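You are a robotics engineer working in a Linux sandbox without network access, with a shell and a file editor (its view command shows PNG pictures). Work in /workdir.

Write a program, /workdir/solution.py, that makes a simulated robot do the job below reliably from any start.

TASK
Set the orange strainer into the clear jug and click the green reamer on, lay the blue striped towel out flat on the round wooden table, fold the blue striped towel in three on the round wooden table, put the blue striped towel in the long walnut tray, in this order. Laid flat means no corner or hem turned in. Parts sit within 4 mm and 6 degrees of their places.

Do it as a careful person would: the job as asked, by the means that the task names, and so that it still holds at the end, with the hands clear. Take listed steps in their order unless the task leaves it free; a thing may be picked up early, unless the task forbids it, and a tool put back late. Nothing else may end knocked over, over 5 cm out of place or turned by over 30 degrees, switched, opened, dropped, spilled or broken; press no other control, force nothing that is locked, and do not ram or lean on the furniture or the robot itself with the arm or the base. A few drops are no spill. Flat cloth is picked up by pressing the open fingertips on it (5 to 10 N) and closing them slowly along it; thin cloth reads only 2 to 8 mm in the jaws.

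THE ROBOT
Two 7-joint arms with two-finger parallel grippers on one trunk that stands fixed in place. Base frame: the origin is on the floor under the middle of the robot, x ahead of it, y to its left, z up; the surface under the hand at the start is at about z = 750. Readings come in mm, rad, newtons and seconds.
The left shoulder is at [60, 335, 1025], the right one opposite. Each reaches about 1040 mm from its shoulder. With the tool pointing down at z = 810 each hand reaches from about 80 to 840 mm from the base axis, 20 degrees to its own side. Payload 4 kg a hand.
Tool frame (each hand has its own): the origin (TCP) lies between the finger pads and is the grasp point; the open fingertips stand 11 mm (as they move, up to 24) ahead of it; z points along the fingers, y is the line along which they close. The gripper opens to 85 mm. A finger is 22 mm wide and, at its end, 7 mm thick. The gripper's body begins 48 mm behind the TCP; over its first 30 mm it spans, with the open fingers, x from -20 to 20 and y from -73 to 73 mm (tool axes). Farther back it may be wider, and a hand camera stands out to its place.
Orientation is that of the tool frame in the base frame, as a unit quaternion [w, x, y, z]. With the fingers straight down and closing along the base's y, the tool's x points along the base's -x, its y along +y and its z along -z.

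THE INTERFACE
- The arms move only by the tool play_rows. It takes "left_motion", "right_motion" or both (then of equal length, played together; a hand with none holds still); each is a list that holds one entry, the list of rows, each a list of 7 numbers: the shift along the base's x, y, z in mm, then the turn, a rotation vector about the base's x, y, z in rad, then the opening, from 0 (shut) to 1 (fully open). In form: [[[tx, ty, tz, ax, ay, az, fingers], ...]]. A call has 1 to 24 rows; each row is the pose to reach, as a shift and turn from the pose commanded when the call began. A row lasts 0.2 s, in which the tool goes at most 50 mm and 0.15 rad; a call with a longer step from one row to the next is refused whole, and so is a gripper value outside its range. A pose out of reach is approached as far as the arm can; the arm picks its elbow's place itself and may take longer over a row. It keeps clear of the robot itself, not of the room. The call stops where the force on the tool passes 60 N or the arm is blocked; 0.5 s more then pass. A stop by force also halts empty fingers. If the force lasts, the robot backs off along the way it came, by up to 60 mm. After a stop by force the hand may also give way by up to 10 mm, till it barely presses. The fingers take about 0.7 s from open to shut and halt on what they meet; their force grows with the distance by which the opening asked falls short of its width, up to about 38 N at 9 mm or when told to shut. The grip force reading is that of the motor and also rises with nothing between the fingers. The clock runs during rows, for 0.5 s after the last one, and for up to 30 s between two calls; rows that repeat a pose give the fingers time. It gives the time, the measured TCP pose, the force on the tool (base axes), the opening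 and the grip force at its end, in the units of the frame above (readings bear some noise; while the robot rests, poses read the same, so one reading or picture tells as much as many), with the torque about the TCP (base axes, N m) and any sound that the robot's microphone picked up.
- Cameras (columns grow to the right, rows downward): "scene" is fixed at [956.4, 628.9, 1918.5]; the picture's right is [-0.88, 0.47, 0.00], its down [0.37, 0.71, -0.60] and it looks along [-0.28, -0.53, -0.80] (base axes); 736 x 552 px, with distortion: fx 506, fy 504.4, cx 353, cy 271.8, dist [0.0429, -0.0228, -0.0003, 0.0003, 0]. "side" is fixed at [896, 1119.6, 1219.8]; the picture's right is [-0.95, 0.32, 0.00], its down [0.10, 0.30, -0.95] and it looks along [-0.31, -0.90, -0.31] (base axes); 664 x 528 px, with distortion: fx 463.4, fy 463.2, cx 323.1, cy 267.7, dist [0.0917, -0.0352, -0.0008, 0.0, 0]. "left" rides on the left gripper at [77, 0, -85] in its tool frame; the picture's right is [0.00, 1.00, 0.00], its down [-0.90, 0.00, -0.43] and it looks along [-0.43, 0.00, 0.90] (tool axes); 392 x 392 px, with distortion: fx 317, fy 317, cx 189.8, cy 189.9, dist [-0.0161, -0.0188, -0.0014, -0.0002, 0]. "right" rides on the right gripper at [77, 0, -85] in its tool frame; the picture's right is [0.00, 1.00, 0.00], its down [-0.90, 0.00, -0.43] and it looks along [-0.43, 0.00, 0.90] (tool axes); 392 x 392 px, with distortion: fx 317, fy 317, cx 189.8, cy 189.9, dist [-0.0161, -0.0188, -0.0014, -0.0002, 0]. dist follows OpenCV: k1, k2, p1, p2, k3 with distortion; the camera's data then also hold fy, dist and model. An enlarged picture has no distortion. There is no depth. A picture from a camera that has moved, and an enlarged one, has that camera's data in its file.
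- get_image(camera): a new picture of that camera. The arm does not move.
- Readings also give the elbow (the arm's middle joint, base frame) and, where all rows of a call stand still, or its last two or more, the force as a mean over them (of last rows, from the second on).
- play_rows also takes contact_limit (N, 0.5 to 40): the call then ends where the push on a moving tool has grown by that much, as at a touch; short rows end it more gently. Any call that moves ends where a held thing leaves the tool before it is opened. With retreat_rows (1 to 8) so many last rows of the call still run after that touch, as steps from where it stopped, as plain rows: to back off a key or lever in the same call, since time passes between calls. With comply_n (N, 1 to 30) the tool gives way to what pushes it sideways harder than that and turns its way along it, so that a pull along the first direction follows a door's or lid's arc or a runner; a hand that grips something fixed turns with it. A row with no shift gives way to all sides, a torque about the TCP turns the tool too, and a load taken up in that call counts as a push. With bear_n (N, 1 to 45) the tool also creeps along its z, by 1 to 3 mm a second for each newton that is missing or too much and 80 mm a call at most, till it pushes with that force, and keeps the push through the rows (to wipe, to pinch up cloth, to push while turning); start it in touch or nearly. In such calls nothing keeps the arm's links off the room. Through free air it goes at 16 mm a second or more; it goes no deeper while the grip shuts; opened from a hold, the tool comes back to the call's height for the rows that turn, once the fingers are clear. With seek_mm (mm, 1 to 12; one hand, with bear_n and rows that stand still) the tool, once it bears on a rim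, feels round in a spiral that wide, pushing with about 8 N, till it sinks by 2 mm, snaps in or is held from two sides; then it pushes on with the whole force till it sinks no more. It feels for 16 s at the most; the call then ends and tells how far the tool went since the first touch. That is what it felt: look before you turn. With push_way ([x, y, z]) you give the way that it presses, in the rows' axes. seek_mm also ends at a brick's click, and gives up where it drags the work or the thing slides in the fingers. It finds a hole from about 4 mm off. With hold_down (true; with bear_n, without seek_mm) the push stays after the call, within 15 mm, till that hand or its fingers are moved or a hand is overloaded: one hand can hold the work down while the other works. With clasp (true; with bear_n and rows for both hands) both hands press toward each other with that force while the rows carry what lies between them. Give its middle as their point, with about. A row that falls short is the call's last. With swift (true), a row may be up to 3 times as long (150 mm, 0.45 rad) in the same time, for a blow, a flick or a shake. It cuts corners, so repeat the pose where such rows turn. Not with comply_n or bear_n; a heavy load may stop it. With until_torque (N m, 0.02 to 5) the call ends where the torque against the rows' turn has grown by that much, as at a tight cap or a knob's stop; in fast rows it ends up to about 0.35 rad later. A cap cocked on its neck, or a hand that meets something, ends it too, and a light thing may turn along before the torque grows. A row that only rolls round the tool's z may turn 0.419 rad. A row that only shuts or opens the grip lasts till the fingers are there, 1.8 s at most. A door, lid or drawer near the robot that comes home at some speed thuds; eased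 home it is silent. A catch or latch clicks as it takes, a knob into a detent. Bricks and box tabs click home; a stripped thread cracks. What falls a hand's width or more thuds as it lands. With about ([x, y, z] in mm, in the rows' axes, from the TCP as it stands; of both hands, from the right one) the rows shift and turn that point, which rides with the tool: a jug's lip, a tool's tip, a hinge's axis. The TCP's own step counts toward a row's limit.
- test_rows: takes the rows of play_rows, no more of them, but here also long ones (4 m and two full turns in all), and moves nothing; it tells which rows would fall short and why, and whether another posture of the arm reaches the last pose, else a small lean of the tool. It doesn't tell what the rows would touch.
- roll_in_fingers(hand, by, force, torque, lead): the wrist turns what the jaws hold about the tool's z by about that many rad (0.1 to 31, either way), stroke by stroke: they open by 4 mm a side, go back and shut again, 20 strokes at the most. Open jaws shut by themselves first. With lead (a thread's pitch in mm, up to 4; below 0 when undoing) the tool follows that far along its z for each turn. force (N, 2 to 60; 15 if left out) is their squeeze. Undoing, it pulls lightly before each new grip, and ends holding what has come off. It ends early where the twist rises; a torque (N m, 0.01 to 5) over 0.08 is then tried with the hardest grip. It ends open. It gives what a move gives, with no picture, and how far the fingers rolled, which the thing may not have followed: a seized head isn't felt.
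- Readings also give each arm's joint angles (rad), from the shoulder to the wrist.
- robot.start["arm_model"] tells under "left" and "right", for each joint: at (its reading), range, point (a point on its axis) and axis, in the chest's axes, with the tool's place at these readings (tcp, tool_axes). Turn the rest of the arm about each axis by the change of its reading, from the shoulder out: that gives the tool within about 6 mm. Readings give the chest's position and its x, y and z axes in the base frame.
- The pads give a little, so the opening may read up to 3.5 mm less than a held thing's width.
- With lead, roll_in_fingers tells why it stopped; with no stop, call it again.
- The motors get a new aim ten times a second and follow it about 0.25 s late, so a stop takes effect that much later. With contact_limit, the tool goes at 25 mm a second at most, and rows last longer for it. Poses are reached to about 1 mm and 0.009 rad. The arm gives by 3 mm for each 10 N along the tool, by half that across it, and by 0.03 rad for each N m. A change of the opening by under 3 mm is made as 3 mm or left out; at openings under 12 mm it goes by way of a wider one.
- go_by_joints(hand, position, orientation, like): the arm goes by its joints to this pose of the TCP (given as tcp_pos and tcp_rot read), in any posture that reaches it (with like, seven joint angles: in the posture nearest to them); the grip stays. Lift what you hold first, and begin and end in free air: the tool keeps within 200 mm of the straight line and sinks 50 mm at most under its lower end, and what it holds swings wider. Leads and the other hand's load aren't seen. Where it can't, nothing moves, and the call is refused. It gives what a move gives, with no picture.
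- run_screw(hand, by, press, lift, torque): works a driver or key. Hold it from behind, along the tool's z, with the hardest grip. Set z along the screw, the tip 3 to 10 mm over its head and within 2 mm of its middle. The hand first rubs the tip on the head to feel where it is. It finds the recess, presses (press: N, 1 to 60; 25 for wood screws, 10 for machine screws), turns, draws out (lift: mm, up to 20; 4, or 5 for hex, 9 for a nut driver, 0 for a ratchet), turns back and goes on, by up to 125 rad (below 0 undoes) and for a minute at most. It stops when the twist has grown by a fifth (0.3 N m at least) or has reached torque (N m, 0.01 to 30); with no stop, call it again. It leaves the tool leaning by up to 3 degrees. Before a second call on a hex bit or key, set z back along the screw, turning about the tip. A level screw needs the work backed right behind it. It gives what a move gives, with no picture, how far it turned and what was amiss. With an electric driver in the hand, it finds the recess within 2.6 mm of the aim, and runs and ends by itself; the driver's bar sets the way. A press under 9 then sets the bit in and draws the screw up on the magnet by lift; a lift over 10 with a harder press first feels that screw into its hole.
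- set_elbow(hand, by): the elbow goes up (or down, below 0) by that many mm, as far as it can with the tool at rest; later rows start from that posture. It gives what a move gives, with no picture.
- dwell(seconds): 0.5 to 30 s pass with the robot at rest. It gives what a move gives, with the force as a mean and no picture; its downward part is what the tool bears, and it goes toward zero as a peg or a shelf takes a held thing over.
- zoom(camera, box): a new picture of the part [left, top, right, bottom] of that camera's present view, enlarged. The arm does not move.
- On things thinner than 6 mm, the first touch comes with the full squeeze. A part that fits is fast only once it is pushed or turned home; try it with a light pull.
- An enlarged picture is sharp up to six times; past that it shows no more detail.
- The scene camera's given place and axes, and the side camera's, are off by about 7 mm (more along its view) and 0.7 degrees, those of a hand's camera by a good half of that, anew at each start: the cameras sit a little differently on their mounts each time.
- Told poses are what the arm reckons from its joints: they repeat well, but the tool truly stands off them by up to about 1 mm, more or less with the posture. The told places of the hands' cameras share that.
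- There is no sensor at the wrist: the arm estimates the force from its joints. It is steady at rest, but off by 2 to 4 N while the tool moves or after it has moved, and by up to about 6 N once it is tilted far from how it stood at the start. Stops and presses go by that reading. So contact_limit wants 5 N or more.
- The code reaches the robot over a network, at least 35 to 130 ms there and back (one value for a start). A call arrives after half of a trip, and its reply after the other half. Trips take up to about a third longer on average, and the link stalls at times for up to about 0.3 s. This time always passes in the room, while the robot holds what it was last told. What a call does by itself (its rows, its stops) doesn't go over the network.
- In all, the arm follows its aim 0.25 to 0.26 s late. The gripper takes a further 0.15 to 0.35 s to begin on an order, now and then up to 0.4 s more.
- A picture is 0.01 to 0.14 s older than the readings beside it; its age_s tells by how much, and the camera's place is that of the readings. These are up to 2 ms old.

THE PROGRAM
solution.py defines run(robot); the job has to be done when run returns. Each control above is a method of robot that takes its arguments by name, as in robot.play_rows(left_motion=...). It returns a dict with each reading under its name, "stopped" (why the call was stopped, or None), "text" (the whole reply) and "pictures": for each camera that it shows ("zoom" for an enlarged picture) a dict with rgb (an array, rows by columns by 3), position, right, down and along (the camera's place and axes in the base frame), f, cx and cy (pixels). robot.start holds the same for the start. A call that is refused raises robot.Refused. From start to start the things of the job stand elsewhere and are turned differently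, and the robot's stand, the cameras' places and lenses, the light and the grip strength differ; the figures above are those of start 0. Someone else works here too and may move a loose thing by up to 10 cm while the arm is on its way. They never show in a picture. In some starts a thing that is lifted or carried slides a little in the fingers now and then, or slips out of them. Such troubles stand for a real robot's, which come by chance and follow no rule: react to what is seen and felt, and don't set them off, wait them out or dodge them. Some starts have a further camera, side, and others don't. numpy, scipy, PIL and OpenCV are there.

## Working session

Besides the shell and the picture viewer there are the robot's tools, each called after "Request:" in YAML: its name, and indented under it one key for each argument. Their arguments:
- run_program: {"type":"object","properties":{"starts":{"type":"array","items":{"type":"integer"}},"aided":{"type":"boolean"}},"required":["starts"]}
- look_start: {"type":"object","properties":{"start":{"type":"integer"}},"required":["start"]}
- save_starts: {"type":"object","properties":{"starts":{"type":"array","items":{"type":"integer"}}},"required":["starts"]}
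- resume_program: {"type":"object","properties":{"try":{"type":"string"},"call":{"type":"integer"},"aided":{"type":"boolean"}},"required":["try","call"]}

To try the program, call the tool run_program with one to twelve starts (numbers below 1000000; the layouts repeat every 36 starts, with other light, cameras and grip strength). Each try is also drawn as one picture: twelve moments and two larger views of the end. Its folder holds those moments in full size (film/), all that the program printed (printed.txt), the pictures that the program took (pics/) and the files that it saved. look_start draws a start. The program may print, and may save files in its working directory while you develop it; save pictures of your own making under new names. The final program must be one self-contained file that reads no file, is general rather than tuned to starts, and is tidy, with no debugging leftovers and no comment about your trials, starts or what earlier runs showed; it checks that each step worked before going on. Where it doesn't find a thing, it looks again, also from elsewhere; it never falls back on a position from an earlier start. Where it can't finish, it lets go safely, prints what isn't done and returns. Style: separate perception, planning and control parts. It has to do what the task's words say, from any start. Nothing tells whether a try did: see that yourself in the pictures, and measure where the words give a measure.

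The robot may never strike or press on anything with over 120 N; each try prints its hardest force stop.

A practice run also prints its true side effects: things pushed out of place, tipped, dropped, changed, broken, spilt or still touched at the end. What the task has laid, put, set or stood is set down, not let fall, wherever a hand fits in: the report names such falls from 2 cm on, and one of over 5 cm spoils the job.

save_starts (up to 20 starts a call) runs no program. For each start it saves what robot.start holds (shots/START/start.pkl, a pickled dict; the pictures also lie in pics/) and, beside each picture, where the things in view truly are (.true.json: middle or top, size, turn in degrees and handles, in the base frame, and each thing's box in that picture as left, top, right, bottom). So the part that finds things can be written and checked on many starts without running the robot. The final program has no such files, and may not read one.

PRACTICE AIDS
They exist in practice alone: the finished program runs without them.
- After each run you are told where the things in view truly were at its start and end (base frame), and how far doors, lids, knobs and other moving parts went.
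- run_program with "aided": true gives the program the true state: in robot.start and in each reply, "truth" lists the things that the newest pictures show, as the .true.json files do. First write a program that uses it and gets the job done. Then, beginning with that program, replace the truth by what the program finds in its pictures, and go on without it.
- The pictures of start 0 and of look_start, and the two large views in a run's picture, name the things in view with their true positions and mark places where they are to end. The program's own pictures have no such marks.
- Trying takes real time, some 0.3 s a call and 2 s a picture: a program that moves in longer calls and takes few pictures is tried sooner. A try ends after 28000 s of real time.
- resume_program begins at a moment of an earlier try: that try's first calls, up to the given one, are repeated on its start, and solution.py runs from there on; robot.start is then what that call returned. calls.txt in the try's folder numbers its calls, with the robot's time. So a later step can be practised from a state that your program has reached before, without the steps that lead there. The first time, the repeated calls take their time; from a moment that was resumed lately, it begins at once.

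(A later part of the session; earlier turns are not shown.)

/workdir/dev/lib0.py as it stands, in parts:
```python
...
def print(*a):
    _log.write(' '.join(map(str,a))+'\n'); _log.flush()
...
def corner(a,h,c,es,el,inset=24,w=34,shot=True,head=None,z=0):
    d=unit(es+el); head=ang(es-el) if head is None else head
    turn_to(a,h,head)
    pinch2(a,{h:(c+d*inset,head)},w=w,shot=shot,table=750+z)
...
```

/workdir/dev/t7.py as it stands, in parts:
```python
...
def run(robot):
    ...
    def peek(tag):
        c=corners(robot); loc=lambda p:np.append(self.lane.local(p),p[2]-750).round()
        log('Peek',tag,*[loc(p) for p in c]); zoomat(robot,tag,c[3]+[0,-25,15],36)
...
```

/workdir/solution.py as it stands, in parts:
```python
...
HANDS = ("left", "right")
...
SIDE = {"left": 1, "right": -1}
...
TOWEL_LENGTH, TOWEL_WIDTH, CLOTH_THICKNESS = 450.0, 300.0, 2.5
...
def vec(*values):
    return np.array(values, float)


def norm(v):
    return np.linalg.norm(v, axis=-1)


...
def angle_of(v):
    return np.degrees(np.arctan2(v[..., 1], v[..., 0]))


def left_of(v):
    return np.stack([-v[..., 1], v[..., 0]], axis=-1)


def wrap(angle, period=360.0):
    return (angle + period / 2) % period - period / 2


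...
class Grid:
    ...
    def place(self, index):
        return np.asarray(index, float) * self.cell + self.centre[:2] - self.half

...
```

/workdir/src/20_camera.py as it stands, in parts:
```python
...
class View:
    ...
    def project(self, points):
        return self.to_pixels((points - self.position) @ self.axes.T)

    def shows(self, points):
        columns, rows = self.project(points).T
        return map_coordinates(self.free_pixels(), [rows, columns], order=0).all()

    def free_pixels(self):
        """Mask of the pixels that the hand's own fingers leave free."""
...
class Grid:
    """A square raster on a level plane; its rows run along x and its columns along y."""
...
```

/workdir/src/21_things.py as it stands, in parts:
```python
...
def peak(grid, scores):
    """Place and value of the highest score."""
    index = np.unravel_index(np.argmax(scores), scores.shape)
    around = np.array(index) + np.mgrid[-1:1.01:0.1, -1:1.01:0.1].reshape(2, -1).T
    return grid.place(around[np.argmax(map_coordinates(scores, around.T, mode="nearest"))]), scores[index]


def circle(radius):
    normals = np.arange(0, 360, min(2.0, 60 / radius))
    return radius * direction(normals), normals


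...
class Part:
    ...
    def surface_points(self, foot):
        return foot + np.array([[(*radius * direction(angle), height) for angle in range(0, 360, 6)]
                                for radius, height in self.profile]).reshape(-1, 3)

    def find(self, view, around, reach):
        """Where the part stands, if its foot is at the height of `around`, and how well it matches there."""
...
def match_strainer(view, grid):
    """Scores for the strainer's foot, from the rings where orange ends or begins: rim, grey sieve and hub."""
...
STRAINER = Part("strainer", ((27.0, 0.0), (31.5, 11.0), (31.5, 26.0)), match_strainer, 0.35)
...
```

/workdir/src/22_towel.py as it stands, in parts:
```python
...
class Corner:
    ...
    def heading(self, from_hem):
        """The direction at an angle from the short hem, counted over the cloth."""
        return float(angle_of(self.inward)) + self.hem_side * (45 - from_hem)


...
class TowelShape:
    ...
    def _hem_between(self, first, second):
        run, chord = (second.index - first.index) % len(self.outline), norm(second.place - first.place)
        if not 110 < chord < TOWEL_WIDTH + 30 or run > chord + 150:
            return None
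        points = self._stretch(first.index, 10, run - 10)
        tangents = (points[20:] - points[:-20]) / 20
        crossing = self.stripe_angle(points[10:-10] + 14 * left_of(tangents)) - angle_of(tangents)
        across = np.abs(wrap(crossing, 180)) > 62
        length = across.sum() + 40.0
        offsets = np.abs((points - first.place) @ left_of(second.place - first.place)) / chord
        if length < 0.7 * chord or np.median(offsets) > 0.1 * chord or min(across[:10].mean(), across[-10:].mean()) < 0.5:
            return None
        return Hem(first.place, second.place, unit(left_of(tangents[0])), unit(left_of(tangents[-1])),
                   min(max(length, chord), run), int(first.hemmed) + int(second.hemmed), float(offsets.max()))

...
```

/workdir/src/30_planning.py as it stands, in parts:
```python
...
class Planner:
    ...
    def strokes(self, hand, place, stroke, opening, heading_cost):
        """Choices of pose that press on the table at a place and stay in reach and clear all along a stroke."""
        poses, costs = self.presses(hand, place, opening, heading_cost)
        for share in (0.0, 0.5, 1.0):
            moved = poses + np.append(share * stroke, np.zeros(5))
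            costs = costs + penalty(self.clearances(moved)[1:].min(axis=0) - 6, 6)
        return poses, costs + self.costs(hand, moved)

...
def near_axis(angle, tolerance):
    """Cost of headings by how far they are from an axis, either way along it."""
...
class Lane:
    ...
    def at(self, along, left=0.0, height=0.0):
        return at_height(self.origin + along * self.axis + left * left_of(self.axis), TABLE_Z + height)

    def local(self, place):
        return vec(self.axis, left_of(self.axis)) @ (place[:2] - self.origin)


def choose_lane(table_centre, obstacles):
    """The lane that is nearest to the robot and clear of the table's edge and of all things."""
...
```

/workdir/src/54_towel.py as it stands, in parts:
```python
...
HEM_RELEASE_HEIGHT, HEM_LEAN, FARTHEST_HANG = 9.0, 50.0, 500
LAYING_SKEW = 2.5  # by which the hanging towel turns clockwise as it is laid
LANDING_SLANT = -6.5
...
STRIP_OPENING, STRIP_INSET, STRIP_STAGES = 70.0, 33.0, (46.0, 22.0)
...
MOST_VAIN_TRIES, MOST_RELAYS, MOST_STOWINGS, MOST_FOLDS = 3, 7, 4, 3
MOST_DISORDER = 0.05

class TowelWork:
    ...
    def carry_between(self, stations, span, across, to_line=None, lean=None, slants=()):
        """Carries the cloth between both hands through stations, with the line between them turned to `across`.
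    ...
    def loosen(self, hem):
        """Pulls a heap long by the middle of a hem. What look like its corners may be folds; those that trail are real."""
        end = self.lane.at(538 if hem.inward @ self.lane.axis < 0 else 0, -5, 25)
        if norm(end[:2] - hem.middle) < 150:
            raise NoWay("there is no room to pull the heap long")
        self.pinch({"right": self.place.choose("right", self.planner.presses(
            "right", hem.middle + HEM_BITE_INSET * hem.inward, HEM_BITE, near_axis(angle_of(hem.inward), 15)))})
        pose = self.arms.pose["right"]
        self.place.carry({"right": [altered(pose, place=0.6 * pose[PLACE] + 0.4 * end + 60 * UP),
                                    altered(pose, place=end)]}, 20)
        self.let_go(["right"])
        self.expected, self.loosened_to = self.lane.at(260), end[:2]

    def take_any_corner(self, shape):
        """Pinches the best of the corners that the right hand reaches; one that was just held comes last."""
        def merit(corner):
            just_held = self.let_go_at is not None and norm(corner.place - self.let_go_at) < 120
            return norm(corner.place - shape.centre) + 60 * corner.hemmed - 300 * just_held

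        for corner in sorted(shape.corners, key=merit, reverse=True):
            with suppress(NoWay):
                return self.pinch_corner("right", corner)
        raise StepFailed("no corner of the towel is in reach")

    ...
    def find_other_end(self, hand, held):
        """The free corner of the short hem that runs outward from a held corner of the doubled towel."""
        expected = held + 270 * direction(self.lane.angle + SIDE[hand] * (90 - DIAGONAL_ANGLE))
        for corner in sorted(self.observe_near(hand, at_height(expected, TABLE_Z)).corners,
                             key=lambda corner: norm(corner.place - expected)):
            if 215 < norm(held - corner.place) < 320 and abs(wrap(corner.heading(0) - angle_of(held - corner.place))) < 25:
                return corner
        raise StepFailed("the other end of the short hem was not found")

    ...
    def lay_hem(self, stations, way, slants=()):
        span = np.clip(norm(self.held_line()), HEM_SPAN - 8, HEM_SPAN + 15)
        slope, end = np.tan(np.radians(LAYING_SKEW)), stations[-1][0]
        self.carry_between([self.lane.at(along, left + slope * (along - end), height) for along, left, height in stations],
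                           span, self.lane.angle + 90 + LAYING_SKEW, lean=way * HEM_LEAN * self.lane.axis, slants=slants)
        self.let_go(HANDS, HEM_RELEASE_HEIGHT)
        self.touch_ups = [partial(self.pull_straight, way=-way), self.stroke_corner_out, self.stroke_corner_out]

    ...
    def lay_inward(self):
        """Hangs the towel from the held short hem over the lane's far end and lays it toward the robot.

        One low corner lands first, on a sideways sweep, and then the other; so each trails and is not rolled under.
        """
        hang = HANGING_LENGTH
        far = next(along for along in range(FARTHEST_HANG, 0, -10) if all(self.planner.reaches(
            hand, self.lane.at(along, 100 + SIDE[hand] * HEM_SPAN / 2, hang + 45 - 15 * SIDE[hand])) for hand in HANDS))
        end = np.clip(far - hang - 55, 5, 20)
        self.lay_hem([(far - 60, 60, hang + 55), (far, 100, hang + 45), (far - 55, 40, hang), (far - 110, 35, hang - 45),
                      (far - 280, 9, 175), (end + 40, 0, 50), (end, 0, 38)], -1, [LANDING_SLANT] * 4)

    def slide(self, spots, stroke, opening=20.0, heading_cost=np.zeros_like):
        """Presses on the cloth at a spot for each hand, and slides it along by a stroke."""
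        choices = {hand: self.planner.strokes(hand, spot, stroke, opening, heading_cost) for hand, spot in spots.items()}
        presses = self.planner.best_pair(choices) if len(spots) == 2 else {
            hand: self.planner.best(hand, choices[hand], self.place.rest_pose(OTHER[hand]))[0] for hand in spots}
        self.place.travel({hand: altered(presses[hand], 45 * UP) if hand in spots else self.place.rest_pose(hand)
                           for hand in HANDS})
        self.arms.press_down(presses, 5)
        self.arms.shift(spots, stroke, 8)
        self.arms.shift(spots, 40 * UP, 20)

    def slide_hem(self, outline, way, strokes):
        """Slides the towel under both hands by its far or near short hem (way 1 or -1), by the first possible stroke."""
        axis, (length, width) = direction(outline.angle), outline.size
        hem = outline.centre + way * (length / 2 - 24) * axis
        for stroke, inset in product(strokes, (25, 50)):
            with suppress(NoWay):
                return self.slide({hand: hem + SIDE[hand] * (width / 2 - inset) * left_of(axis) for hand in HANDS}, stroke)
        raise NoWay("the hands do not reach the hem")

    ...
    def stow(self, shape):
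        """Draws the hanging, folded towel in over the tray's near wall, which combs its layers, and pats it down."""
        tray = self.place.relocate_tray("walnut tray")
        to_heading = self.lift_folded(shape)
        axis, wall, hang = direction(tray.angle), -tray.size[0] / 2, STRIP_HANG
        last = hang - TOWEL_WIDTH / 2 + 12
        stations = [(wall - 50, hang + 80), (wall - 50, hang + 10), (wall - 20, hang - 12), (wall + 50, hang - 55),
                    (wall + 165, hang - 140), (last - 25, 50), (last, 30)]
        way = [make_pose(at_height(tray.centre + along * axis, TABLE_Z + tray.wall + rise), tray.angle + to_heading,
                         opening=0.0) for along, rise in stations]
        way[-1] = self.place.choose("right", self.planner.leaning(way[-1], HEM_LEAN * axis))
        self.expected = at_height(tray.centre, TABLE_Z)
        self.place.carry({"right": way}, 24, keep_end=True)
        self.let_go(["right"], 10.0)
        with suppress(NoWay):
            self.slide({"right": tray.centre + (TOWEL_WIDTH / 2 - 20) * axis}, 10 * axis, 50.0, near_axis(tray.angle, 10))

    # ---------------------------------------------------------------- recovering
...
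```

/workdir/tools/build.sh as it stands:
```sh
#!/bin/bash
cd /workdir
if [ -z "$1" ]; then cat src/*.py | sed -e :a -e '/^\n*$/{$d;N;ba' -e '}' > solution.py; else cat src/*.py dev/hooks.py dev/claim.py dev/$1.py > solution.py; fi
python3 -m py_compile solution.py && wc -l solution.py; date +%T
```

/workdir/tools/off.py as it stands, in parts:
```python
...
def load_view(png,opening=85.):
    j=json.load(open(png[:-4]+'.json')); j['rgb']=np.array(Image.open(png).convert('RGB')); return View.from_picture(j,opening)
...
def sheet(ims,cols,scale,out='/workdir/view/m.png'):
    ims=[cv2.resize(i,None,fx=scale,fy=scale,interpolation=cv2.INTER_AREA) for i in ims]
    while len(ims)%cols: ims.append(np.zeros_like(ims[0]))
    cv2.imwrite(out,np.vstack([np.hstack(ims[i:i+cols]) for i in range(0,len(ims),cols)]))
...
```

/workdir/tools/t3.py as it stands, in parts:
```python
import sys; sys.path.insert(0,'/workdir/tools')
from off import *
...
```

View /workdir/view/e.jpg

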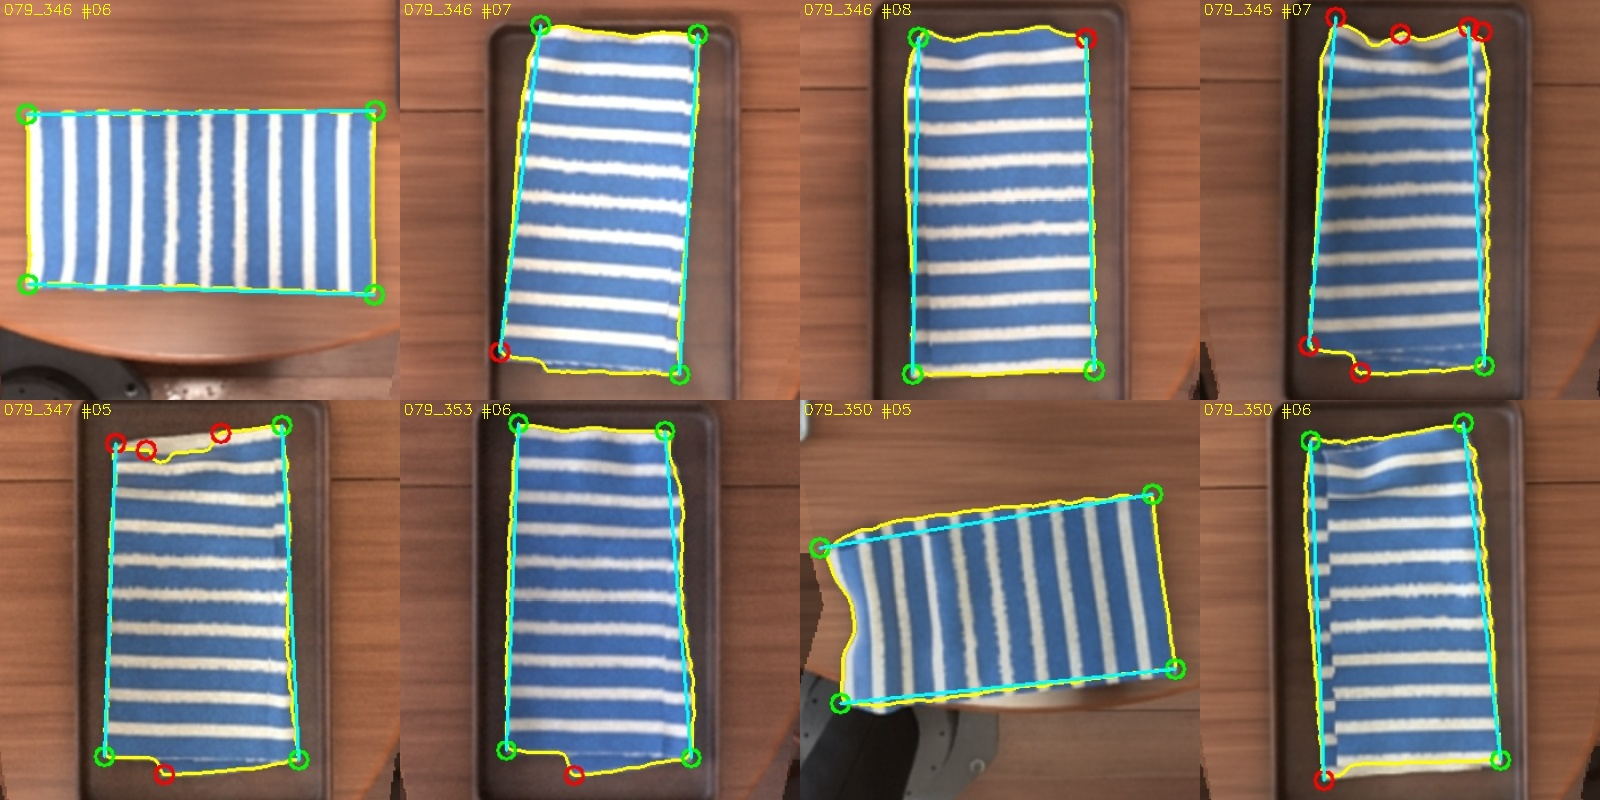

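```bash
cd /workdir; python3 - <<'EOF'
import re
def sub(path,old,new):
    s=open(path).read(); assert s.count(old)==1,(path,old,s.count(old)); open(path,'w').write(s.replace(old,new))
T='src/54_towel.py'
sub(T,'MOST_DISORDER = 0.05','MOST_DISORDER = 0.07')
sub(T,'last = hang - TOWEL_WIDTH / 2 + 12','last = hang - TOWEL_WIDTH / 2')
sub(T,'''            self.slide({"right": tray.centre + (TOWEL_WIDTH / 2 - 20) * axis}, 10 * axis, 50.0, near_axis(tray.angle, 10))
''','''            held_end = tray.centre + (TOWEL_WIDTH / 2 - STRIP_INSET) * axis
            self.slide({"right": held_end}, 10 * axis, 50.0, near_axis(tray.angle, 10))
''')
sub(T,'"""Pulls a heap long by the middle of a hem. What look like its corners may be folds; those that trail are real."""',
      '"""Pulls a heap long by the middle of a hem; its seeming corners may be folds, but trailing ones are real."""')
sub(T,'''            if 215 < norm(held - corner.place) < 320 and abs(wrap(corner.heading(0) - angle_of(held - corner.place))) < 25:
''','''            hem = held - corner.place
            if 215 < norm(hem) < 320 and abs(wrap(corner.heading(0) - angle_of(hem))) < 25:
''')
sub(T,'''        self.carry_between([self.lane.at(along, left + slope * (along - end), height) for along, left, height in stations],
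                           span, self.lane.angle + 90 + LAYING_SKEW, lean=way * HEM_LEAN * self.lane.axis, slants=slants)
''','''        places = [self.lane.at(along, left + slope * (along - end), height) for along, left, height in stations]
        self.carry_between(places, span, self.lane.angle + 90 + LAYING_SKEW, lean=way * HEM_LEAN * self.lane.axis,
                           slants=slants)
''')
sub(T,'''        self.lay_hem([(far - 60, 60, hang + 55), (far, 100, hang + 45), (far - 55, 40, hang), (far - 110, 35, hang - 45),
                      (far - 280, 9, 175), (end + 40, 0, 50), (end, 0, 38)], -1, [LANDING_SLANT] * 4)
''','''        landing = [(far - 60, 60, hang + 55), (far, 100, hang + 45), (far - 55, 40, hang), (far - 110, 35, hang - 45)]
        self.lay_hem(landing + [(far - 280, 9, 175), (end + 40, 0, 50), (end, 0, 38)], -1,
                     [LANDING_SLANT] * len(landing))
''')
sub(T,'''        choices = {hand: self.planner.strokes(hand, spot, stroke, opening, heading_cost) for hand, spot in spots.items()}
''','''        choices = {hand: self.planner.strokes(hand, spots[hand], stroke, opening, heading_cost) for hand in spots}
''')
sub(T,'"""Slides the towel under both hands by its far or near short hem (way 1 or -1), by the first possible stroke."""',
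      '"""Slides the towel by its far or near short hem (way 1 or -1), by the first stroke that both hands can do."""')
sub(T,'''            with suppress(NoWay):
                return self.slide({hand: hem + SIDE[hand] * (width / 2 - inset) * left_of(axis) for hand in HANDS}, stroke)
''','''            half = (width / 2 - inset) * left_of(axis)
            with suppress(NoWay):
                return self.slide({hand: hem + SIDE[hand] * half for hand in HANDS}, stroke)
''')
sub('src/22_towel.py','''        if length < 0.7 * chord or np.median(offsets) > 0.1 * chord or min(across[:10].mean(), across[-10:].mean()) < 0.5:
''','''        at_ends = min(across[:10].mean(), across[-10:].mean())
        if length < 0.7 * chord or np.median(offsets) > 0.1 * chord or at_ends < 0.5:
''')
sub('src/30_planning.py','''

    def local(self, place):
        return vec(self.axis, left_of(self.axis)) @ (place[:2] - self.origin)
''','\n') if 'lane.local' not in open(T).read() else None
EOF
grep -n "lane.local\|\.local(" src/*.py dev/*.py | head; tools/build.sh; python3 tools/lint.py; sed -n '/^class Lane/,/^def choose_lane/p' solution.py
```

```text
src/00_head.py:105:        excess = np.abs(self.local(points)) - (np.array(self.size) / 2 - self.rounding)
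src/22_towel.py:182:    local, lines = box.local(shape.outline), []
dev/t7.py:17:        c=corners(robot); loc=lambda p:np.append(self.lane.local(p),p[2]-750).round()
2010 solution.py
06:38:26
used once: []
attrs never read: set()
[]
class Lane:
    """The free strip of table for the flat towel, from the middle of its near hem outward."""
    origin: np.ndarray
    angle: float

    @property
    def axis(self):
        return direction(self.angle)

    def at(self, along, left=0.0, height=0.0):
        return at_height(self.origin + along * self.axis + left * left_of(self.axis), TABLE_Z + height)


def choose_lane(table_centre, obstacles):
```

Request:
run_program:
  starts: [356,357,358,359,360,361,362,363,364,365,366,367]

```text
start 356: the program ran to its end; ended at 364 s after 159 calls; force stops 0; side effects: none; picture: runs/080_start356/film.png
truly, at the start (base frame, mm): press jug middle [566.0, -41.0, 784.0], turned -90.0 degrees; press strainer middle [651.0, -41.0, 767.0], turned -90.0 degrees; reamer middle [606.0, 44.0, 776.0], turned -90.0 degrees; blue striped towel middle [536.0, -268.0, 770.0], its own corners [[426.0, -225.0, 756.0], [435.0, -333.0, 753.0], [564.0, -295.0, 780.0], [633.0, -205.0, 751.0]], 24% lying open; round wooden table top [783.0, -281.0, 750.0], turned -90.0 degrees; long walnut tray inside top [671.0, -556.0, 755.0], turned -90.0 degrees; press tray middle [606.0, -1.0, 756.0], turned -90.0 degrees
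truly, at the end (base frame, mm): press jug middle [565.0, -41.0, 784.0], turned -90.0 degrees; press strainer middle [566.0, -41.0, 817.0], turned -26.0 degrees; reamer middle [566.0, -41.0, 838.0], turned -137.0 degrees; blue striped towel middle [668.0, -560.0, 759.0], its own corners [[811.0, -506.0, 756.0], [521.0, -510.0, 756.0], [526.0, -629.0, 760.0], [808.0, -618.0, 761.0]], 35% lying open; round wooden table top [783.0, -281.0, 750.0], turned -90.0 degrees; long walnut tray inside top [671.0, -556.0, 755.0], turned -90.0 degrees; long walnut tray middle [671.0, -556.0, 762.0], turned -90.0 degrees
All steps are done.

start 357: the program ran to its end; ended at 342 s after 150 calls; force stops 0; side effects: none; picture: runs/080_start357/film.png
truly, at the start (base frame, mm): press jug middle [616.0, -41.0, 784.0], turned -90.0 degrees; press strainer middle [701.0, -41.0, 767.0], turned -90.0 degrees; reamer middle [656.0, 44.0, 776.0], turned -90.0 degrees; blue striped towel middle [586.0, -268.0, 770.0], its own corners [[476.0, -225.0, 756.0], [485.0, -333.0, 753.0], [614.0, -295.0, 780.0], [683.0, -205.0, 751.0]], 24% lying open; round wooden table top [833.0, -281.0, 750.0], turned -90.0 degrees; long walnut tray inside top [721.0, -556.0, 755.0], turned -90.0 degrees; press tray middle [656.0, -1.0, 756.0], turned -90.0 degrees
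truly, at the end (base frame, mm): press jug middle [619.0, -36.0, 784.0], turned -89.0 degrees; press strainer middle [619.0, -37.0, 817.0], turned -37.0 degrees; reamer middle [619.0, -37.0, 838.0], turned -136.0 degrees; blue striped towel middle [724.0, -555.0, 758.0], its own corners [[866.0, -491.0, 756.0], [576.0, -494.0, 756.0], [576.0, -614.0, 762.0], [869.0, -619.0, 763.0]], 37% lying open; round wooden table top [833.0, -281.0, 750.0], turned -90.0 degrees; long walnut tray inside top [721.0, -556.0, 755.0], turned -90.0 degrees; long walnut tray middle [721.0, -556.0, 762.0], turned -90.0 degrees
All steps are done.

start 358: the program ran to its end; ended at 516 s after 223 calls; force stops 0; side effects: none; picture: runs/080_start358/film.png
truly, at the start (base frame, mm): press jug middle [616.0, -91.0, 784.0], turned -90.0 degrees; press strainer middle [701.0, -91.0, 767.0], turned -90.0 degrees; reamer middle [656.0, -6.0, 776.0], turned -90.0 degrees; blue striped towel middle [586.0, -318.0, 770.0], its own corners [[476.0, -275.0, 756.0], [485.0, -383.0, 753.0], [614.0, -345.0, 780.0], [683.0, -255.0, 751.0]], 24% lying open; round wooden table top [833.0, -331.0, 750.0], turned -90.0 degrees; long walnut tray inside top [721.0, -606.0, 755.0], turned -90.0 degrees; press tray middle [656.0, -51.0, 756.0], turned -90.0 degrees
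truly, at the end (base frame, mm): press jug middle [617.0, -96.0, 784.0], turned -90.0 degrees; press strainer middle [617.0, -96.0, 817.0], turned -37.0 degrees; reamer middle [617.0, -96.0, 838.0], turned -136.0 degrees; blue striped towel middle [708.0, -612.0, 759.0], its own corners [[552.0, -664.0, 758.0], [847.0, -655.0, 759.0], [874.0, -565.0, 756.0], [584.0, -538.0, 759.0]], 38% lying open; round wooden table top [833.0, -331.0, 750.0], turned -90.0 degrees; long walnut tray inside top [721.0, -606.0, 755.0], turned -90.0 degrees; long walnut tray middle [721.0, -606.0, 762.0], turned -90.0 degrees
A step failed: the jaws did not hold all three layers.
All steps are done.

start 359: the program ran to its end; ended at 1510 s after 642 calls; force stops 0; side effects: none; picture: runs/080_start359/film.png
truly, at the start (base frame, mm): press jug middle [616.0, -141.0, 784.0], turned -90.0 degrees; press strainer middle [701.0, -141.0, 767.0], turned -90.0 degrees; reamer middle [656.0, -56.0, 776.0], turned -90.0 degrees; blue striped towel middle [586.0, -368.0, 770.0], its own corners [[476.0, -325.0, 756.0], [485.0, -433.0, 753.0], [614.0, -395.0, 780.0], [683.0, -305.0, 751.0]], 24% lying open; round wooden table top [833.0, -381.0, 750.0], turned -90.0 degrees; long walnut tray inside top [721.0, -656.0, 755.0], turned -90.0 degrees; press tray middle [656.0, -101.0, 756.0], turned -90.0 degrees
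truly, at the end (base frame, mm): press jug middle [618.0, -140.0, 784.0], turned -90.0 degrees; press strainer middle [618.0, -140.0, 817.0], turned -43.0 degrees; reamer middle [618.0, -140.0, 838.0], turned -142.0 degrees; blue striped towel middle [714.0, -657.0, 760.0], its own corners [[848.0, -604.0, 756.0], [551.0, -633.0, 759.0], [586.0, -730.0, 758.0], [844.0, -693.0, 761.0]], 36% lying open; round wooden table top [833.0, -381.0, 750.0], turned -90.0 degrees; long walnut tray inside top [721.0, -656.0, 755.0], turned -90.0 degrees; long walnut tray middle [721.0, -656.0, 762.0], turned -90.0 degrees; checked napkin middle [348.0, 536.0, 619.0], its own corners [[449.0, 600.0, 601.0], [445.0, 515.0, 601.0], [367.0, 398.0, 601.0], [273.0, 579.0, 605.0]], 29% lying open
A step failed: what was held has slipped.
Not done: turn out every corner before folding.

start 360: the program ran to its end; ended at 383 s after 179 calls; force stops 0; side effects: none; picture: runs/080_start360/film.png
truly, at the start (base frame, mm): press jug middle [566.0, -41.0, 784.0], turned -90.0 degrees; press strainer middle [651.0, -41.0, 767.0], turned -90.0 degrees; reamer middle [606.0, 44.0, 776.0], turned -90.0 degrees; blue striped towel middle [536.0, -268.0, 770.0], its own corners [[426.0, -225.0, 756.0], [435.0, -333.0, 753.0], [564.0, -295.0, 780.0], [633.0, -205.0, 751.0]], 24% lying open; round wooden table top [783.0, -281.0, 750.0], turned -90.0 degrees; long walnut tray inside top [671.0, -556.0, 755.0], turned -90.0 degrees; press tray middle [606.0, -1.0, 756.0], turned -90.0 degrees
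truly, at the end (base frame, mm): press jug middle [566.0, -41.0, 784.0], turned -90.0 degrees; press strainer middle [651.0, -41.0, 767.0], turned -90.0 degrees; reamer middle [606.0, 44.0, 776.0], turned -90.0 degrees; blue striped towel middle [677.0, -557.0, 758.0], its own corners [[530.0, -620.0, 756.0], [824.0, -598.0, 756.0], [820.0, -494.0, 767.0], [528.0, -497.0, 761.0]], 35% lying open; round wooden table top [783.0, -281.0, 750.0], turned -90.0 degrees; long walnut tray inside top [671.0, -556.0, 755.0], turned -90.0 degrees; long walnut tray middle [671.0, -556.0, 762.0], turned -90.0 degrees
A step failed: the strainer is no longer where it was seen.
A step failed: the strainer is no longer where it was seen.
A step failed: the strainer is no longer where it was seen.
A step failed: the strainer is no longer where it was seen.
A step failed: the strainer is no longer where it was seen.
A step failed: the strainer is no longer where it was seen.
A step failed: the strainer is no longer where it was seen.
A step failed: the jaws did not hold all three layers.
Not done: set the strainer into the jug; click the reamer on.

start 361: the program ran to its end; ended at 396 s after 179 calls; force stops 0; side effects: none; picture: runs/080_start361/film.png
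truly, at the start (base frame, mm): press jug middle [516.0, 59.0, 784.0], turned -90.0 degrees; press strainer middle [601.0, 59.0, 767.0], turned -90.0 degrees; reamer middle [556.0, 144.0, 776.0], turned -90.0 degrees; blue striped towel middle [486.0, -168.0, 770.0], its own corners [[376.0, -125.0, 756.0], [385.0, -233.0, 753.0], [514.0, -195.0, 780.0], [583.0, -105.0, 751.0]], 24% lying open; round wooden table top [733.0, -181.0, 750.0], turned -90.0 degrees; long walnut tray inside top [621.0, -456.0, 755.0], turned -90.0 degrees; press tray middle [556.0, 99.0, 756.0], turned -90.0 degrees
truly, at the end (base frame, mm): press jug middle [518.0, 61.0, 784.0], turned -90.0 degrees; press strainer middle [518.0, 62.0, 817.0], turned -94.0 degrees; reamer middle [518.0, 62.0, 838.0], turned -113.0 degrees; blue striped towel middle [618.0, -454.0, 759.0], its own corners [[751.0, -388.0, 756.0], [456.0, -413.0, 756.0], [477.0, -514.0, 762.0], [766.0, -517.0, 756.0]], 36% lying open; round wooden table top [733.0, -181.0, 750.0], turned -90.0 degrees; long walnut tray inside top [621.0, -456.0, 755.0], turned -90.0 degrees; long walnut tray middle [621.0, -456.0, 762.0], turned -90.0 degrees; press tray middle [556.0, 99.0, 756.0], turned -90.0 degrees
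All steps are done.

start 362: the program ran to its end; ended at 751 s after 325 calls; force stops 0; side effects: none; picture: runs/080_start362/film.png
truly, at the start (base frame, mm): press jug middle [616.0, -41.0, 784.0], turned -90.0 degrees; press strainer middle [701.0, -41.0, 767.0], turned -90.0 degrees; reamer middle [656.0, 44.0, 776.0], turned -90.0 degrees; blue striped towel middle [586.0, -268.0, 770.0], its own corners [[476.0, -225.0, 756.0], [485.0, -333.0, 753.0], [614.0, -295.0, 780.0], [683.0, -205.0, 751.0]], 24% lying open; round wooden table top [833.0, -281.0, 750.0], turned -90.0 degrees; long walnut tray inside top [721.0, -556.0, 755.0], turned -90.0 degrees; press tray middle [656.0, -1.0, 756.0], turned -90.0 degrees
truly, at the end (base frame, mm): press jug middle [621.0, -38.0, 784.0], turned -91.0 degrees; press strainer middle [620.0, -38.0, 817.0], turned -61.0 degrees; reamer middle [620.0, -38.0, 838.0], turned -116.0 degrees; blue striped towel middle [721.0, -558.0, 758.0], its own corners [[580.0, -624.0, 767.0], [869.0, -612.0, 765.0], [863.0, -491.0, 756.0], [565.0, -504.0, 756.0]], 36% lying open; round wooden table top [833.0, -281.0, 750.0], turned -90.0 degrees; long walnut tray inside top [721.0, -556.0, 755.0], turned -90.0 degrees; long walnut tray middle [721.0, -556.0, 762.0], turned -90.0 degrees
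A step failed: the towel is not in view.
A step failed: the towel is not in view.
All steps are done.

start 363: the program ran to its end; ended at 396 s after 183 calls; force stops 0; side effects: none; picture: runs/080_start363/film.png
truly, at the start (base frame, mm): press jug middle [616.0, -91.0, 784.0], turned -90.0 degrees; press strainer middle [701.0, -91.0, 767.0], turned -90.0 degrees; reamer middle [656.0, -6.0, 776.0], turned -90.0 degrees; blue striped towel middle [586.0, -318.0, 770.0], its own corners [[476.0, -275.0, 756.0], [485.0, -383.0, 753.0], [614.0, -345.0, 780.0], [683.0, -255.0, 751.0]], 24% lying open; round wooden table top [833.0, -331.0, 750.0], turned -90.0 degrees; long walnut tray inside top [721.0, -606.0, 755.0], turned -90.0 degrees; press tray middle [656.0, -51.0, 756.0], turned -90.0 degrees
truly, at the end (base frame, mm): press jug middle [619.0, -89.0, 784.0], turned -90.0 degrees; press strainer middle [619.0, -89.0, 817.0], turned -36.0 degrees; reamer middle [619.0, -89.0, 838.0], turned -135.0 degrees; blue striped towel middle [722.0, -613.0, 759.0], its own corners [[568.0, -673.0, 758.0], [866.0, -667.0, 756.0], [875.0, -547.0, 756.0], [582.0, -557.0, 776.0]], 35% lying open; round wooden table top [833.0, -331.0, 750.0], turned -90.0 degrees; long walnut tray inside top [721.0, -606.0, 755.0], turned -90.0 degrees; long walnut tray middle [721.0, -606.0, 762.0], turned -90.0 degrees
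A step failed: the jaws did not hold all three layers.
All steps are done.

start 364: the program ran to its end; ended at 5591 s after 2222 calls; force stops 1, the hardest at 60 N; side effects: none; picture: runs/080_start364/film.png
truly, at the start (base frame, mm): press jug middle [666.0, 9.0, 784.0], turned -90.0 degrees; press strainer middle [751.0, 9.0, 767.0], turned -90.0 degrees; reamer middle [706.0, 94.0, 776.0], turned -90.0 degrees; blue striped towel middle [636.0, -218.0, 770.0], its own corners [[526.0, -175.0, 756.0], [535.0, -283.0, 753.0], [664.0, -245.0, 780.0], [733.0, -155.0, 751.0]], 24% lying open; round wooden table top [883.0, -231.0, 750.0], turned -90.0 degrees; long walnut tray inside top [771.0, -506.0, 755.0], turned -90.0 degrees; press tray middle [706.0, 49.0, 756.0], turned -90.0 degrees
truly, at the end (base frame, mm): press jug middle [667.0, 17.0, 784.0], turned -89.0 degrees; press strainer middle [667.0, 17.0, 817.0], turned -51.0 degrees; reamer middle [667.0, 17.0, 838.0], turned -116.0 degrees; blue striped towel middle [534.0, -240.0, 757.0], its own corners [[661.0, -101.0, 760.0], [481.0, -30.0, 751.0], [594.0, -352.0, 758.0], [508.0, -441.0, 758.0]], 49% lying open; round wooden table top [883.0, -231.0, 750.0], turned -90.0 degrees; long walnut tray inside top [771.0, -506.0, 755.0], turned -90.0 degrees; long walnut tray middle [771.0, -506.0, 762.0], turned -90.0 degrees
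A step failed: the towel is not in view.
A step failed: a pinch missed the cloth.
A step failed: the towel has not come open.
A step failed: the towel has not come open.
A step failed: the other end of the short hem was not found.
A step failed: the other end of the short hem was not found.
A step failed: stopped in row 17 (left hand): the force on the tool passed its limit at 60 N (the readings are from after the stop); the commanded pose is now the measured one.
A step failed: the towel is not in view.
A step failed: the other end of the short hem was not found.
A step failed: the other end of the short hem was not found.
A step failed: what was held has slipped.
A step failed: what was held has slipped.
A step failed: the towel has not come open.
A step failed: the other end of the short hem was not found.
A step failed: the towel is not in view.
A step failed: the other end of the short hem was not found.
A step failed: the towel is not in view.
A step failed: the other end of the short hem was not found.
Not done: lay the towel out flat; fold the towel in three; put the towel in the tray.

start 365: the program ran to its end; ended at 364 s after 156 calls; force stops 0; side effects: none; picture: runs/080_start365/film.png
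truly, at the start (base frame, mm): press jug middle [616.0, -91.0, 784.0], turned -90.0 degrees; press strainer middle [701.0, -91.0, 767.0], turned -90.0 degrees; reamer middle [656.0, -6.0, 776.0], turned -90.0 degrees; blue striped towel middle [586.0, -318.0, 770.0], its own corners [[476.0, -275.0, 756.0], [485.0, -383.0, 753.0], [614.0, -345.0, 780.0], [683.0, -255.0, 751.0]], 24% lying open; round wooden table top [833.0, -331.0, 750.0], turned -90.0 degrees; long walnut tray inside top [721.0, -606.0, 755.0], turned -90.0 degrees; press tray middle [656.0, -51.0, 756.0], turned -90.0 degrees
truly, at the end (base frame, mm): press jug middle [618.0, -90.0, 784.0], turned -90.0 degrees; press strainer middle [618.0, -90.0, 817.0], turned -36.0 degrees; reamer middle [618.0, -90.0, 838.0], turned -145.0 degrees; blue striped towel middle [710.0, -604.0, 759.0], its own corners [[547.0, -646.0, 756.0], [844.0, -662.0, 756.0], [867.0, -548.0, 759.0], [576.0, -541.0, 766.0]], 37% lying open; round wooden table top [833.0, -331.0, 750.0], turned -90.0 degrees; long walnut tray inside top [721.0, -606.0, 755.0], turned -90.0 degrees; long walnut tray middle [721.0, -606.0, 762.0], turned -90.0 degrees
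All steps are done.

start 366: the program ran to its end; ended at 368 s after 167 calls; force stops 0; side effects: none; picture: runs/080_start366/film.png
truly, at the start (base frame, mm): press jug middle [616.0, 59.0, 784.0], turned -90.0 degrees; press strainer middle [701.0, 59.0, 767.0], turned -90.0 degrees; reamer middle [656.0, 144.0, 776.0], turned -90.0 degrees; blue striped towel middle [586.0, -168.0, 770.0], its own corners [[476.0, -125.0, 756.0], [485.0, -233.0, 753.0], [614.0, -195.0, 780.0], [683.0, -105.0, 751.0]], 24% lying open; round wooden table top [833.0, -181.0, 750.0], turned -90.0 degrees; long walnut tray inside top [721.0, -456.0, 755.0], turned -90.0 degrees; press tray middle [656.0, 99.0, 756.0], turned -90.0 degrees
truly, at the end (base frame, mm): press jug middle [618.0, 61.0, 784.0], turned -90.0 degrees; press strainer middle [617.0, 60.0, 817.0], turned -56.0 degrees; reamer middle [617.0, 60.0, 838.0], turned -99.0 degrees; blue striped towel middle [721.0, -456.0, 758.0], its own corners [[840.0, -396.0, 756.0], [576.0, -392.0, 756.0], [574.0, -518.0, 761.0], [863.0, -520.0, 768.0]], 36% lying open; round wooden table top [833.0, -181.0, 750.0], turned -90.0 degrees; long walnut tray inside top [721.0, -456.0, 755.0], turned -90.0 degrees; long walnut tray middle [721.0, -456.0, 762.0], turned -90.0 degrees
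All steps are done.

start 367: the program ran to its end; ended at 401 s after 178 calls; force stops 0; side effects: none; picture: runs/080_start367/film.png
truly, at the start (base frame, mm): press jug middle [566.0, 9.0, 784.0], turned -90.0 degrees; press strainer middle [651.0, 9.0, 767.0], turned -90.0 degrees; reamer middle [606.0, 94.0, 776.0], turned -90.0 degrees; blue striped towel middle [536.0, -218.0, 770.0], its own corners [[426.0, -175.0, 756.0], [435.0, -283.0, 753.0], [564.0, -245.0, 780.0], [633.0, -155.0, 751.0]], 24% lying open; round wooden table top [783.0, -231.0, 750.0], turned -90.0 degrees; long walnut tray inside top [671.0, -506.0, 755.0], turned -90.0 degrees; press tray middle [606.0, 49.0, 756.0], turned -90.0 degrees
truly, at the end (base frame, mm): press jug middle [568.0, 13.0, 784.0], turned -90.0 degrees; press strainer middle [567.0, 13.0, 817.0], turned -27.0 degrees; reamer middle [567.0, 13.0, 838.0], turned -124.0 degrees; blue striped towel middle [678.0, -510.0, 759.0], its own corners [[804.0, -437.0, 756.0], [513.0, -481.0, 756.0], [537.0, -575.0, 763.0], [829.0, -567.0, 768.0]], 36% lying open; round wooden table top [783.0, -231.0, 750.0], turned -90.0 degrees; long walnut tray inside top [671.0, -506.0, 755.0], turned -90.0 degrees; long walnut tray middle [671.0, -506.0, 762.0], turned -90.0 degrees
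All steps are done.
```

```bash
cd /workdir; cp solution.py sol_080.py; cat tools/off.py; ls runs/080_start360/pics | head -60 | tr '\n' ' '; head -50 runs/080_start360/calls.txt | cut -c1-120; ls runs/080_start364/pics | wc -l; ls runs/080_start359/pics | wc -l
```

```text
# offline: rebuild shapes from saved pictures.  usage: from off import *
import sys,glob,json,re,os
src=''.join(open(f).read() for f in sorted(glob.glob('/workdir/src/*.py')))
exec(src)
np.set_printoptions(precision=1,suppress=True,linewidth=200)
from PIL import Image
def load_view(png,opening=85.):
    j=json.load(open(png[:-4]+'.json')); j['rgb']=np.array(Image.open(png).convert('RGB')); return View.from_picture(j,opening)
def right_pairs(d,hand='right'):
    fs=[f for f in sorted(glob.glob(d+'/pics/*_%s.png'%hand)) if not f.endswith('000_%s.png'%hand)]
    out=[]; i=0
    while i<len(fs)-1:
        a,b=(int(os.path.basename(f)[:3]) for f in fs[i:i+2])
        if b-a<=3: out.append(fs[i:i+2]); i+=2
        else: i+=1
    return out
FAR=Block(vec(0,2000),(10,10),0,0)
def shape_of(pair):
    vs=[load_view(f) for f in pair]; v=vs[0]; t=v.position+v.axes[2]*(TABLE_Z-v.position[2])/v.axes[2][2]
    return TowelShape(vs,t,752,FAR),vs
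def draw(S,views,label=''):
    im,seen=S.grid.draw(views[0]); im2,seen2=S.grid.draw(views[-1]); im[~seen]=im2[~seen]; seen=seen|seen2
    im=(np.clip(im,0,255)*(0.5+0.5*seen[...,None])).astype(np.uint8)
    px=lambda p:tuple(int(round(v)) for v in np.clip(S.grid.index(p),0,900)[::-1])
    for p,c in zip(S.outline,S.cut): cv2.circle(im,px(p),1,(255,0,255) if c else (255,255,0),-1)
    for c in S.corners: cv2.circle(im,px(c.place),8,(0,255,0) if c.hemmed else (255,0,0),2)
    for h in S.hems(): cv2.line(im,px(h.left),px(h.right),(0,255,255),3)
    im=np.ascontiguousarray(im[110:-110,200:-200][::-1,::-1]); cv2.putText(im,label+' '+str([int(h.length) for h in S.hems()]),(5,30),0,0.85,(255,255,0),2)
    return im[...,::-1]
def sheet(ims,cols,scale,out='/workdir/view/m.png'):
    ims=[cv2.resize(i,None,fx=scale,fy=scale,interpolation=cv2.INTER_AREA) for i in ims]
    while len(ims)%cols: ims.append(np.zeros_like(ims[0]))
    cv2.imwrite(out,np.vstack([np.hstack(ims[i:i+cols]) for i in range(0,len(ims),cols)]))
def table_of(d):
    return None
000_left.json 000_left.png 000_right.json 000_right.png 000_scene.json 000_scene.png 000_side.json 000_side.png 006_right.json 006_right.png 009_right.json 009_right.png 011_right.json 011_right.png 014_right.json 014_right.png 016_right.json 016_right.png 020_right.json 020_right.png 023_right.json 023_right.png 025_right.json 025_right.png 028_right.json 028_right.png 031_right.json 031_right.png 037_right.json 037_right.png 040_right.json 040_right.png 046_right.json 046_right.png 049_right.json 049_right.png 055_right.json 055_right.png 058_right.json 058_right.png 064_right.json 064_right.png 069_right.json 069_right.png 074_right.json 074_right.png 077_right.json 077_right.png 082_right.json 082_right.png 086_right.json 086_right.png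 091_right.json 091_right.png 093_right.json 093_right.png 108_right.json 108_right.png 110_right.json 110_right.png 1 7.1 s go_by_joints
2 14.2 s go_by_joints
3 18.1 s play_rows
4 18.2 s get_image
5 20.9 s play_rows
6 20.9 s get_image
7 23.6 s play_rows
8 23.7 s get_image
9 29.2 s play_rows
10 29.3 s get_image
11 33.3 s play_rows
12 33.4 s get_image
13 37.4 s play_rows
14 41.1 s play_rows
15 41.2 s get_image
16 44.8 s play_rows
17 44.9 s get_image
18 46.6 s play_rows
19 46.7 s get_image
20 51.6 s play_rows
21 51.7 s get_image
22 55.0 s play_rows
23 56.3 s play_rows
24 56.4 s get_image
25 57.3 s play_rows
26 59.4 s play_rows
27 62.8 s play_rows
28 62.9 s get_image
29 65.9 s play_rows
30 67.3 s play_rows
31 67.4 s get_image
32 68.2 s play_rows
33 70.4 s play_rows
34 73.7 s play_rows
35 73.8 s get_image
36 76.9 s play_rows
37 78.3 s play_rows
38 78.4 s get_image
39 79.2 s play_rows
40 81.4 s play_rows
41 84.8 s play_rows
42 84.9 s get_image
43 88.0 s play_rows
44 89.5 s play_rows
45 89.6 s get_image
46 90.4 s play_rows
47 92.6 s play_rows
48 96.0 s play_rows
49 96.1 s get_image
50 98.3 s set_elbow
748
294
```

```bash
cd /workdir; cat > /tmp/a.py <<'EOF'
import sys; sys.path.insert(0,'/workdir/tools')
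from off import *
d='/workdir/runs/080_start360/pics/'
ims=[]
for n in ('023','025','028','031','040','049'):
    v=load_view(d+n+'_right.png'); foot=vec(651,-41,754)
    f,s=STRAINER.find(v,foot,10); print(n,v.position,f,round(s,2),v.shows(STRAINER.surface_points(f)))
    g=Grid(foot,50,1.0,754); print('   raw',peak(g,match_strainer(v,g)))
    im=v.rgb.copy(); im[v.free_pixels()==0]//=2
    for p in v.project(STRAINER.surface_points(f)): cv2.circle(im,tuple(int(x) for x in p),1,(0,255,0),-1)
    ims.append(im[...,::-1])
sheet(ims,3,1.0)
EOF
timeout 100 python3 /tmp/a.py
```

```text
023 [ 563.   -23.1 1070.2] [648.4 -40.5 754. ] 0.66 True
   raw (array([648.9, -40.6]), np.float64(0.6496978016290809))
025 [ 607.1    3.4 1043.8] [649. -40. 754.] 0.69 True
   raw (array([649., -40.]), np.float64(0.6767303196689209))
028 [649.3 -41.9 950.4] [649.4 -41.4 754. ] 0.78 True
   raw (array([649.4, -41.4]), np.float64(0.7390008133051699))
031 [722.   10.3 887.2] [650.9 -39.4 754. ] 0.39 True
   raw (array([651.2, -39.1]), np.float64(0.3744786504912698))
040 [722.3   9.2 886.6] [650.7 -39.2 754. ] 0.34 True
   raw (array([652.6, -37. ]), np.float64(0.35430696327860095))
049 [721.8  10.6 886.9] [650.8 -39.4 754. ] 0.36 True
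   raw (array([651.9, -37.6]), np.float64(0.3643794073491208))
```

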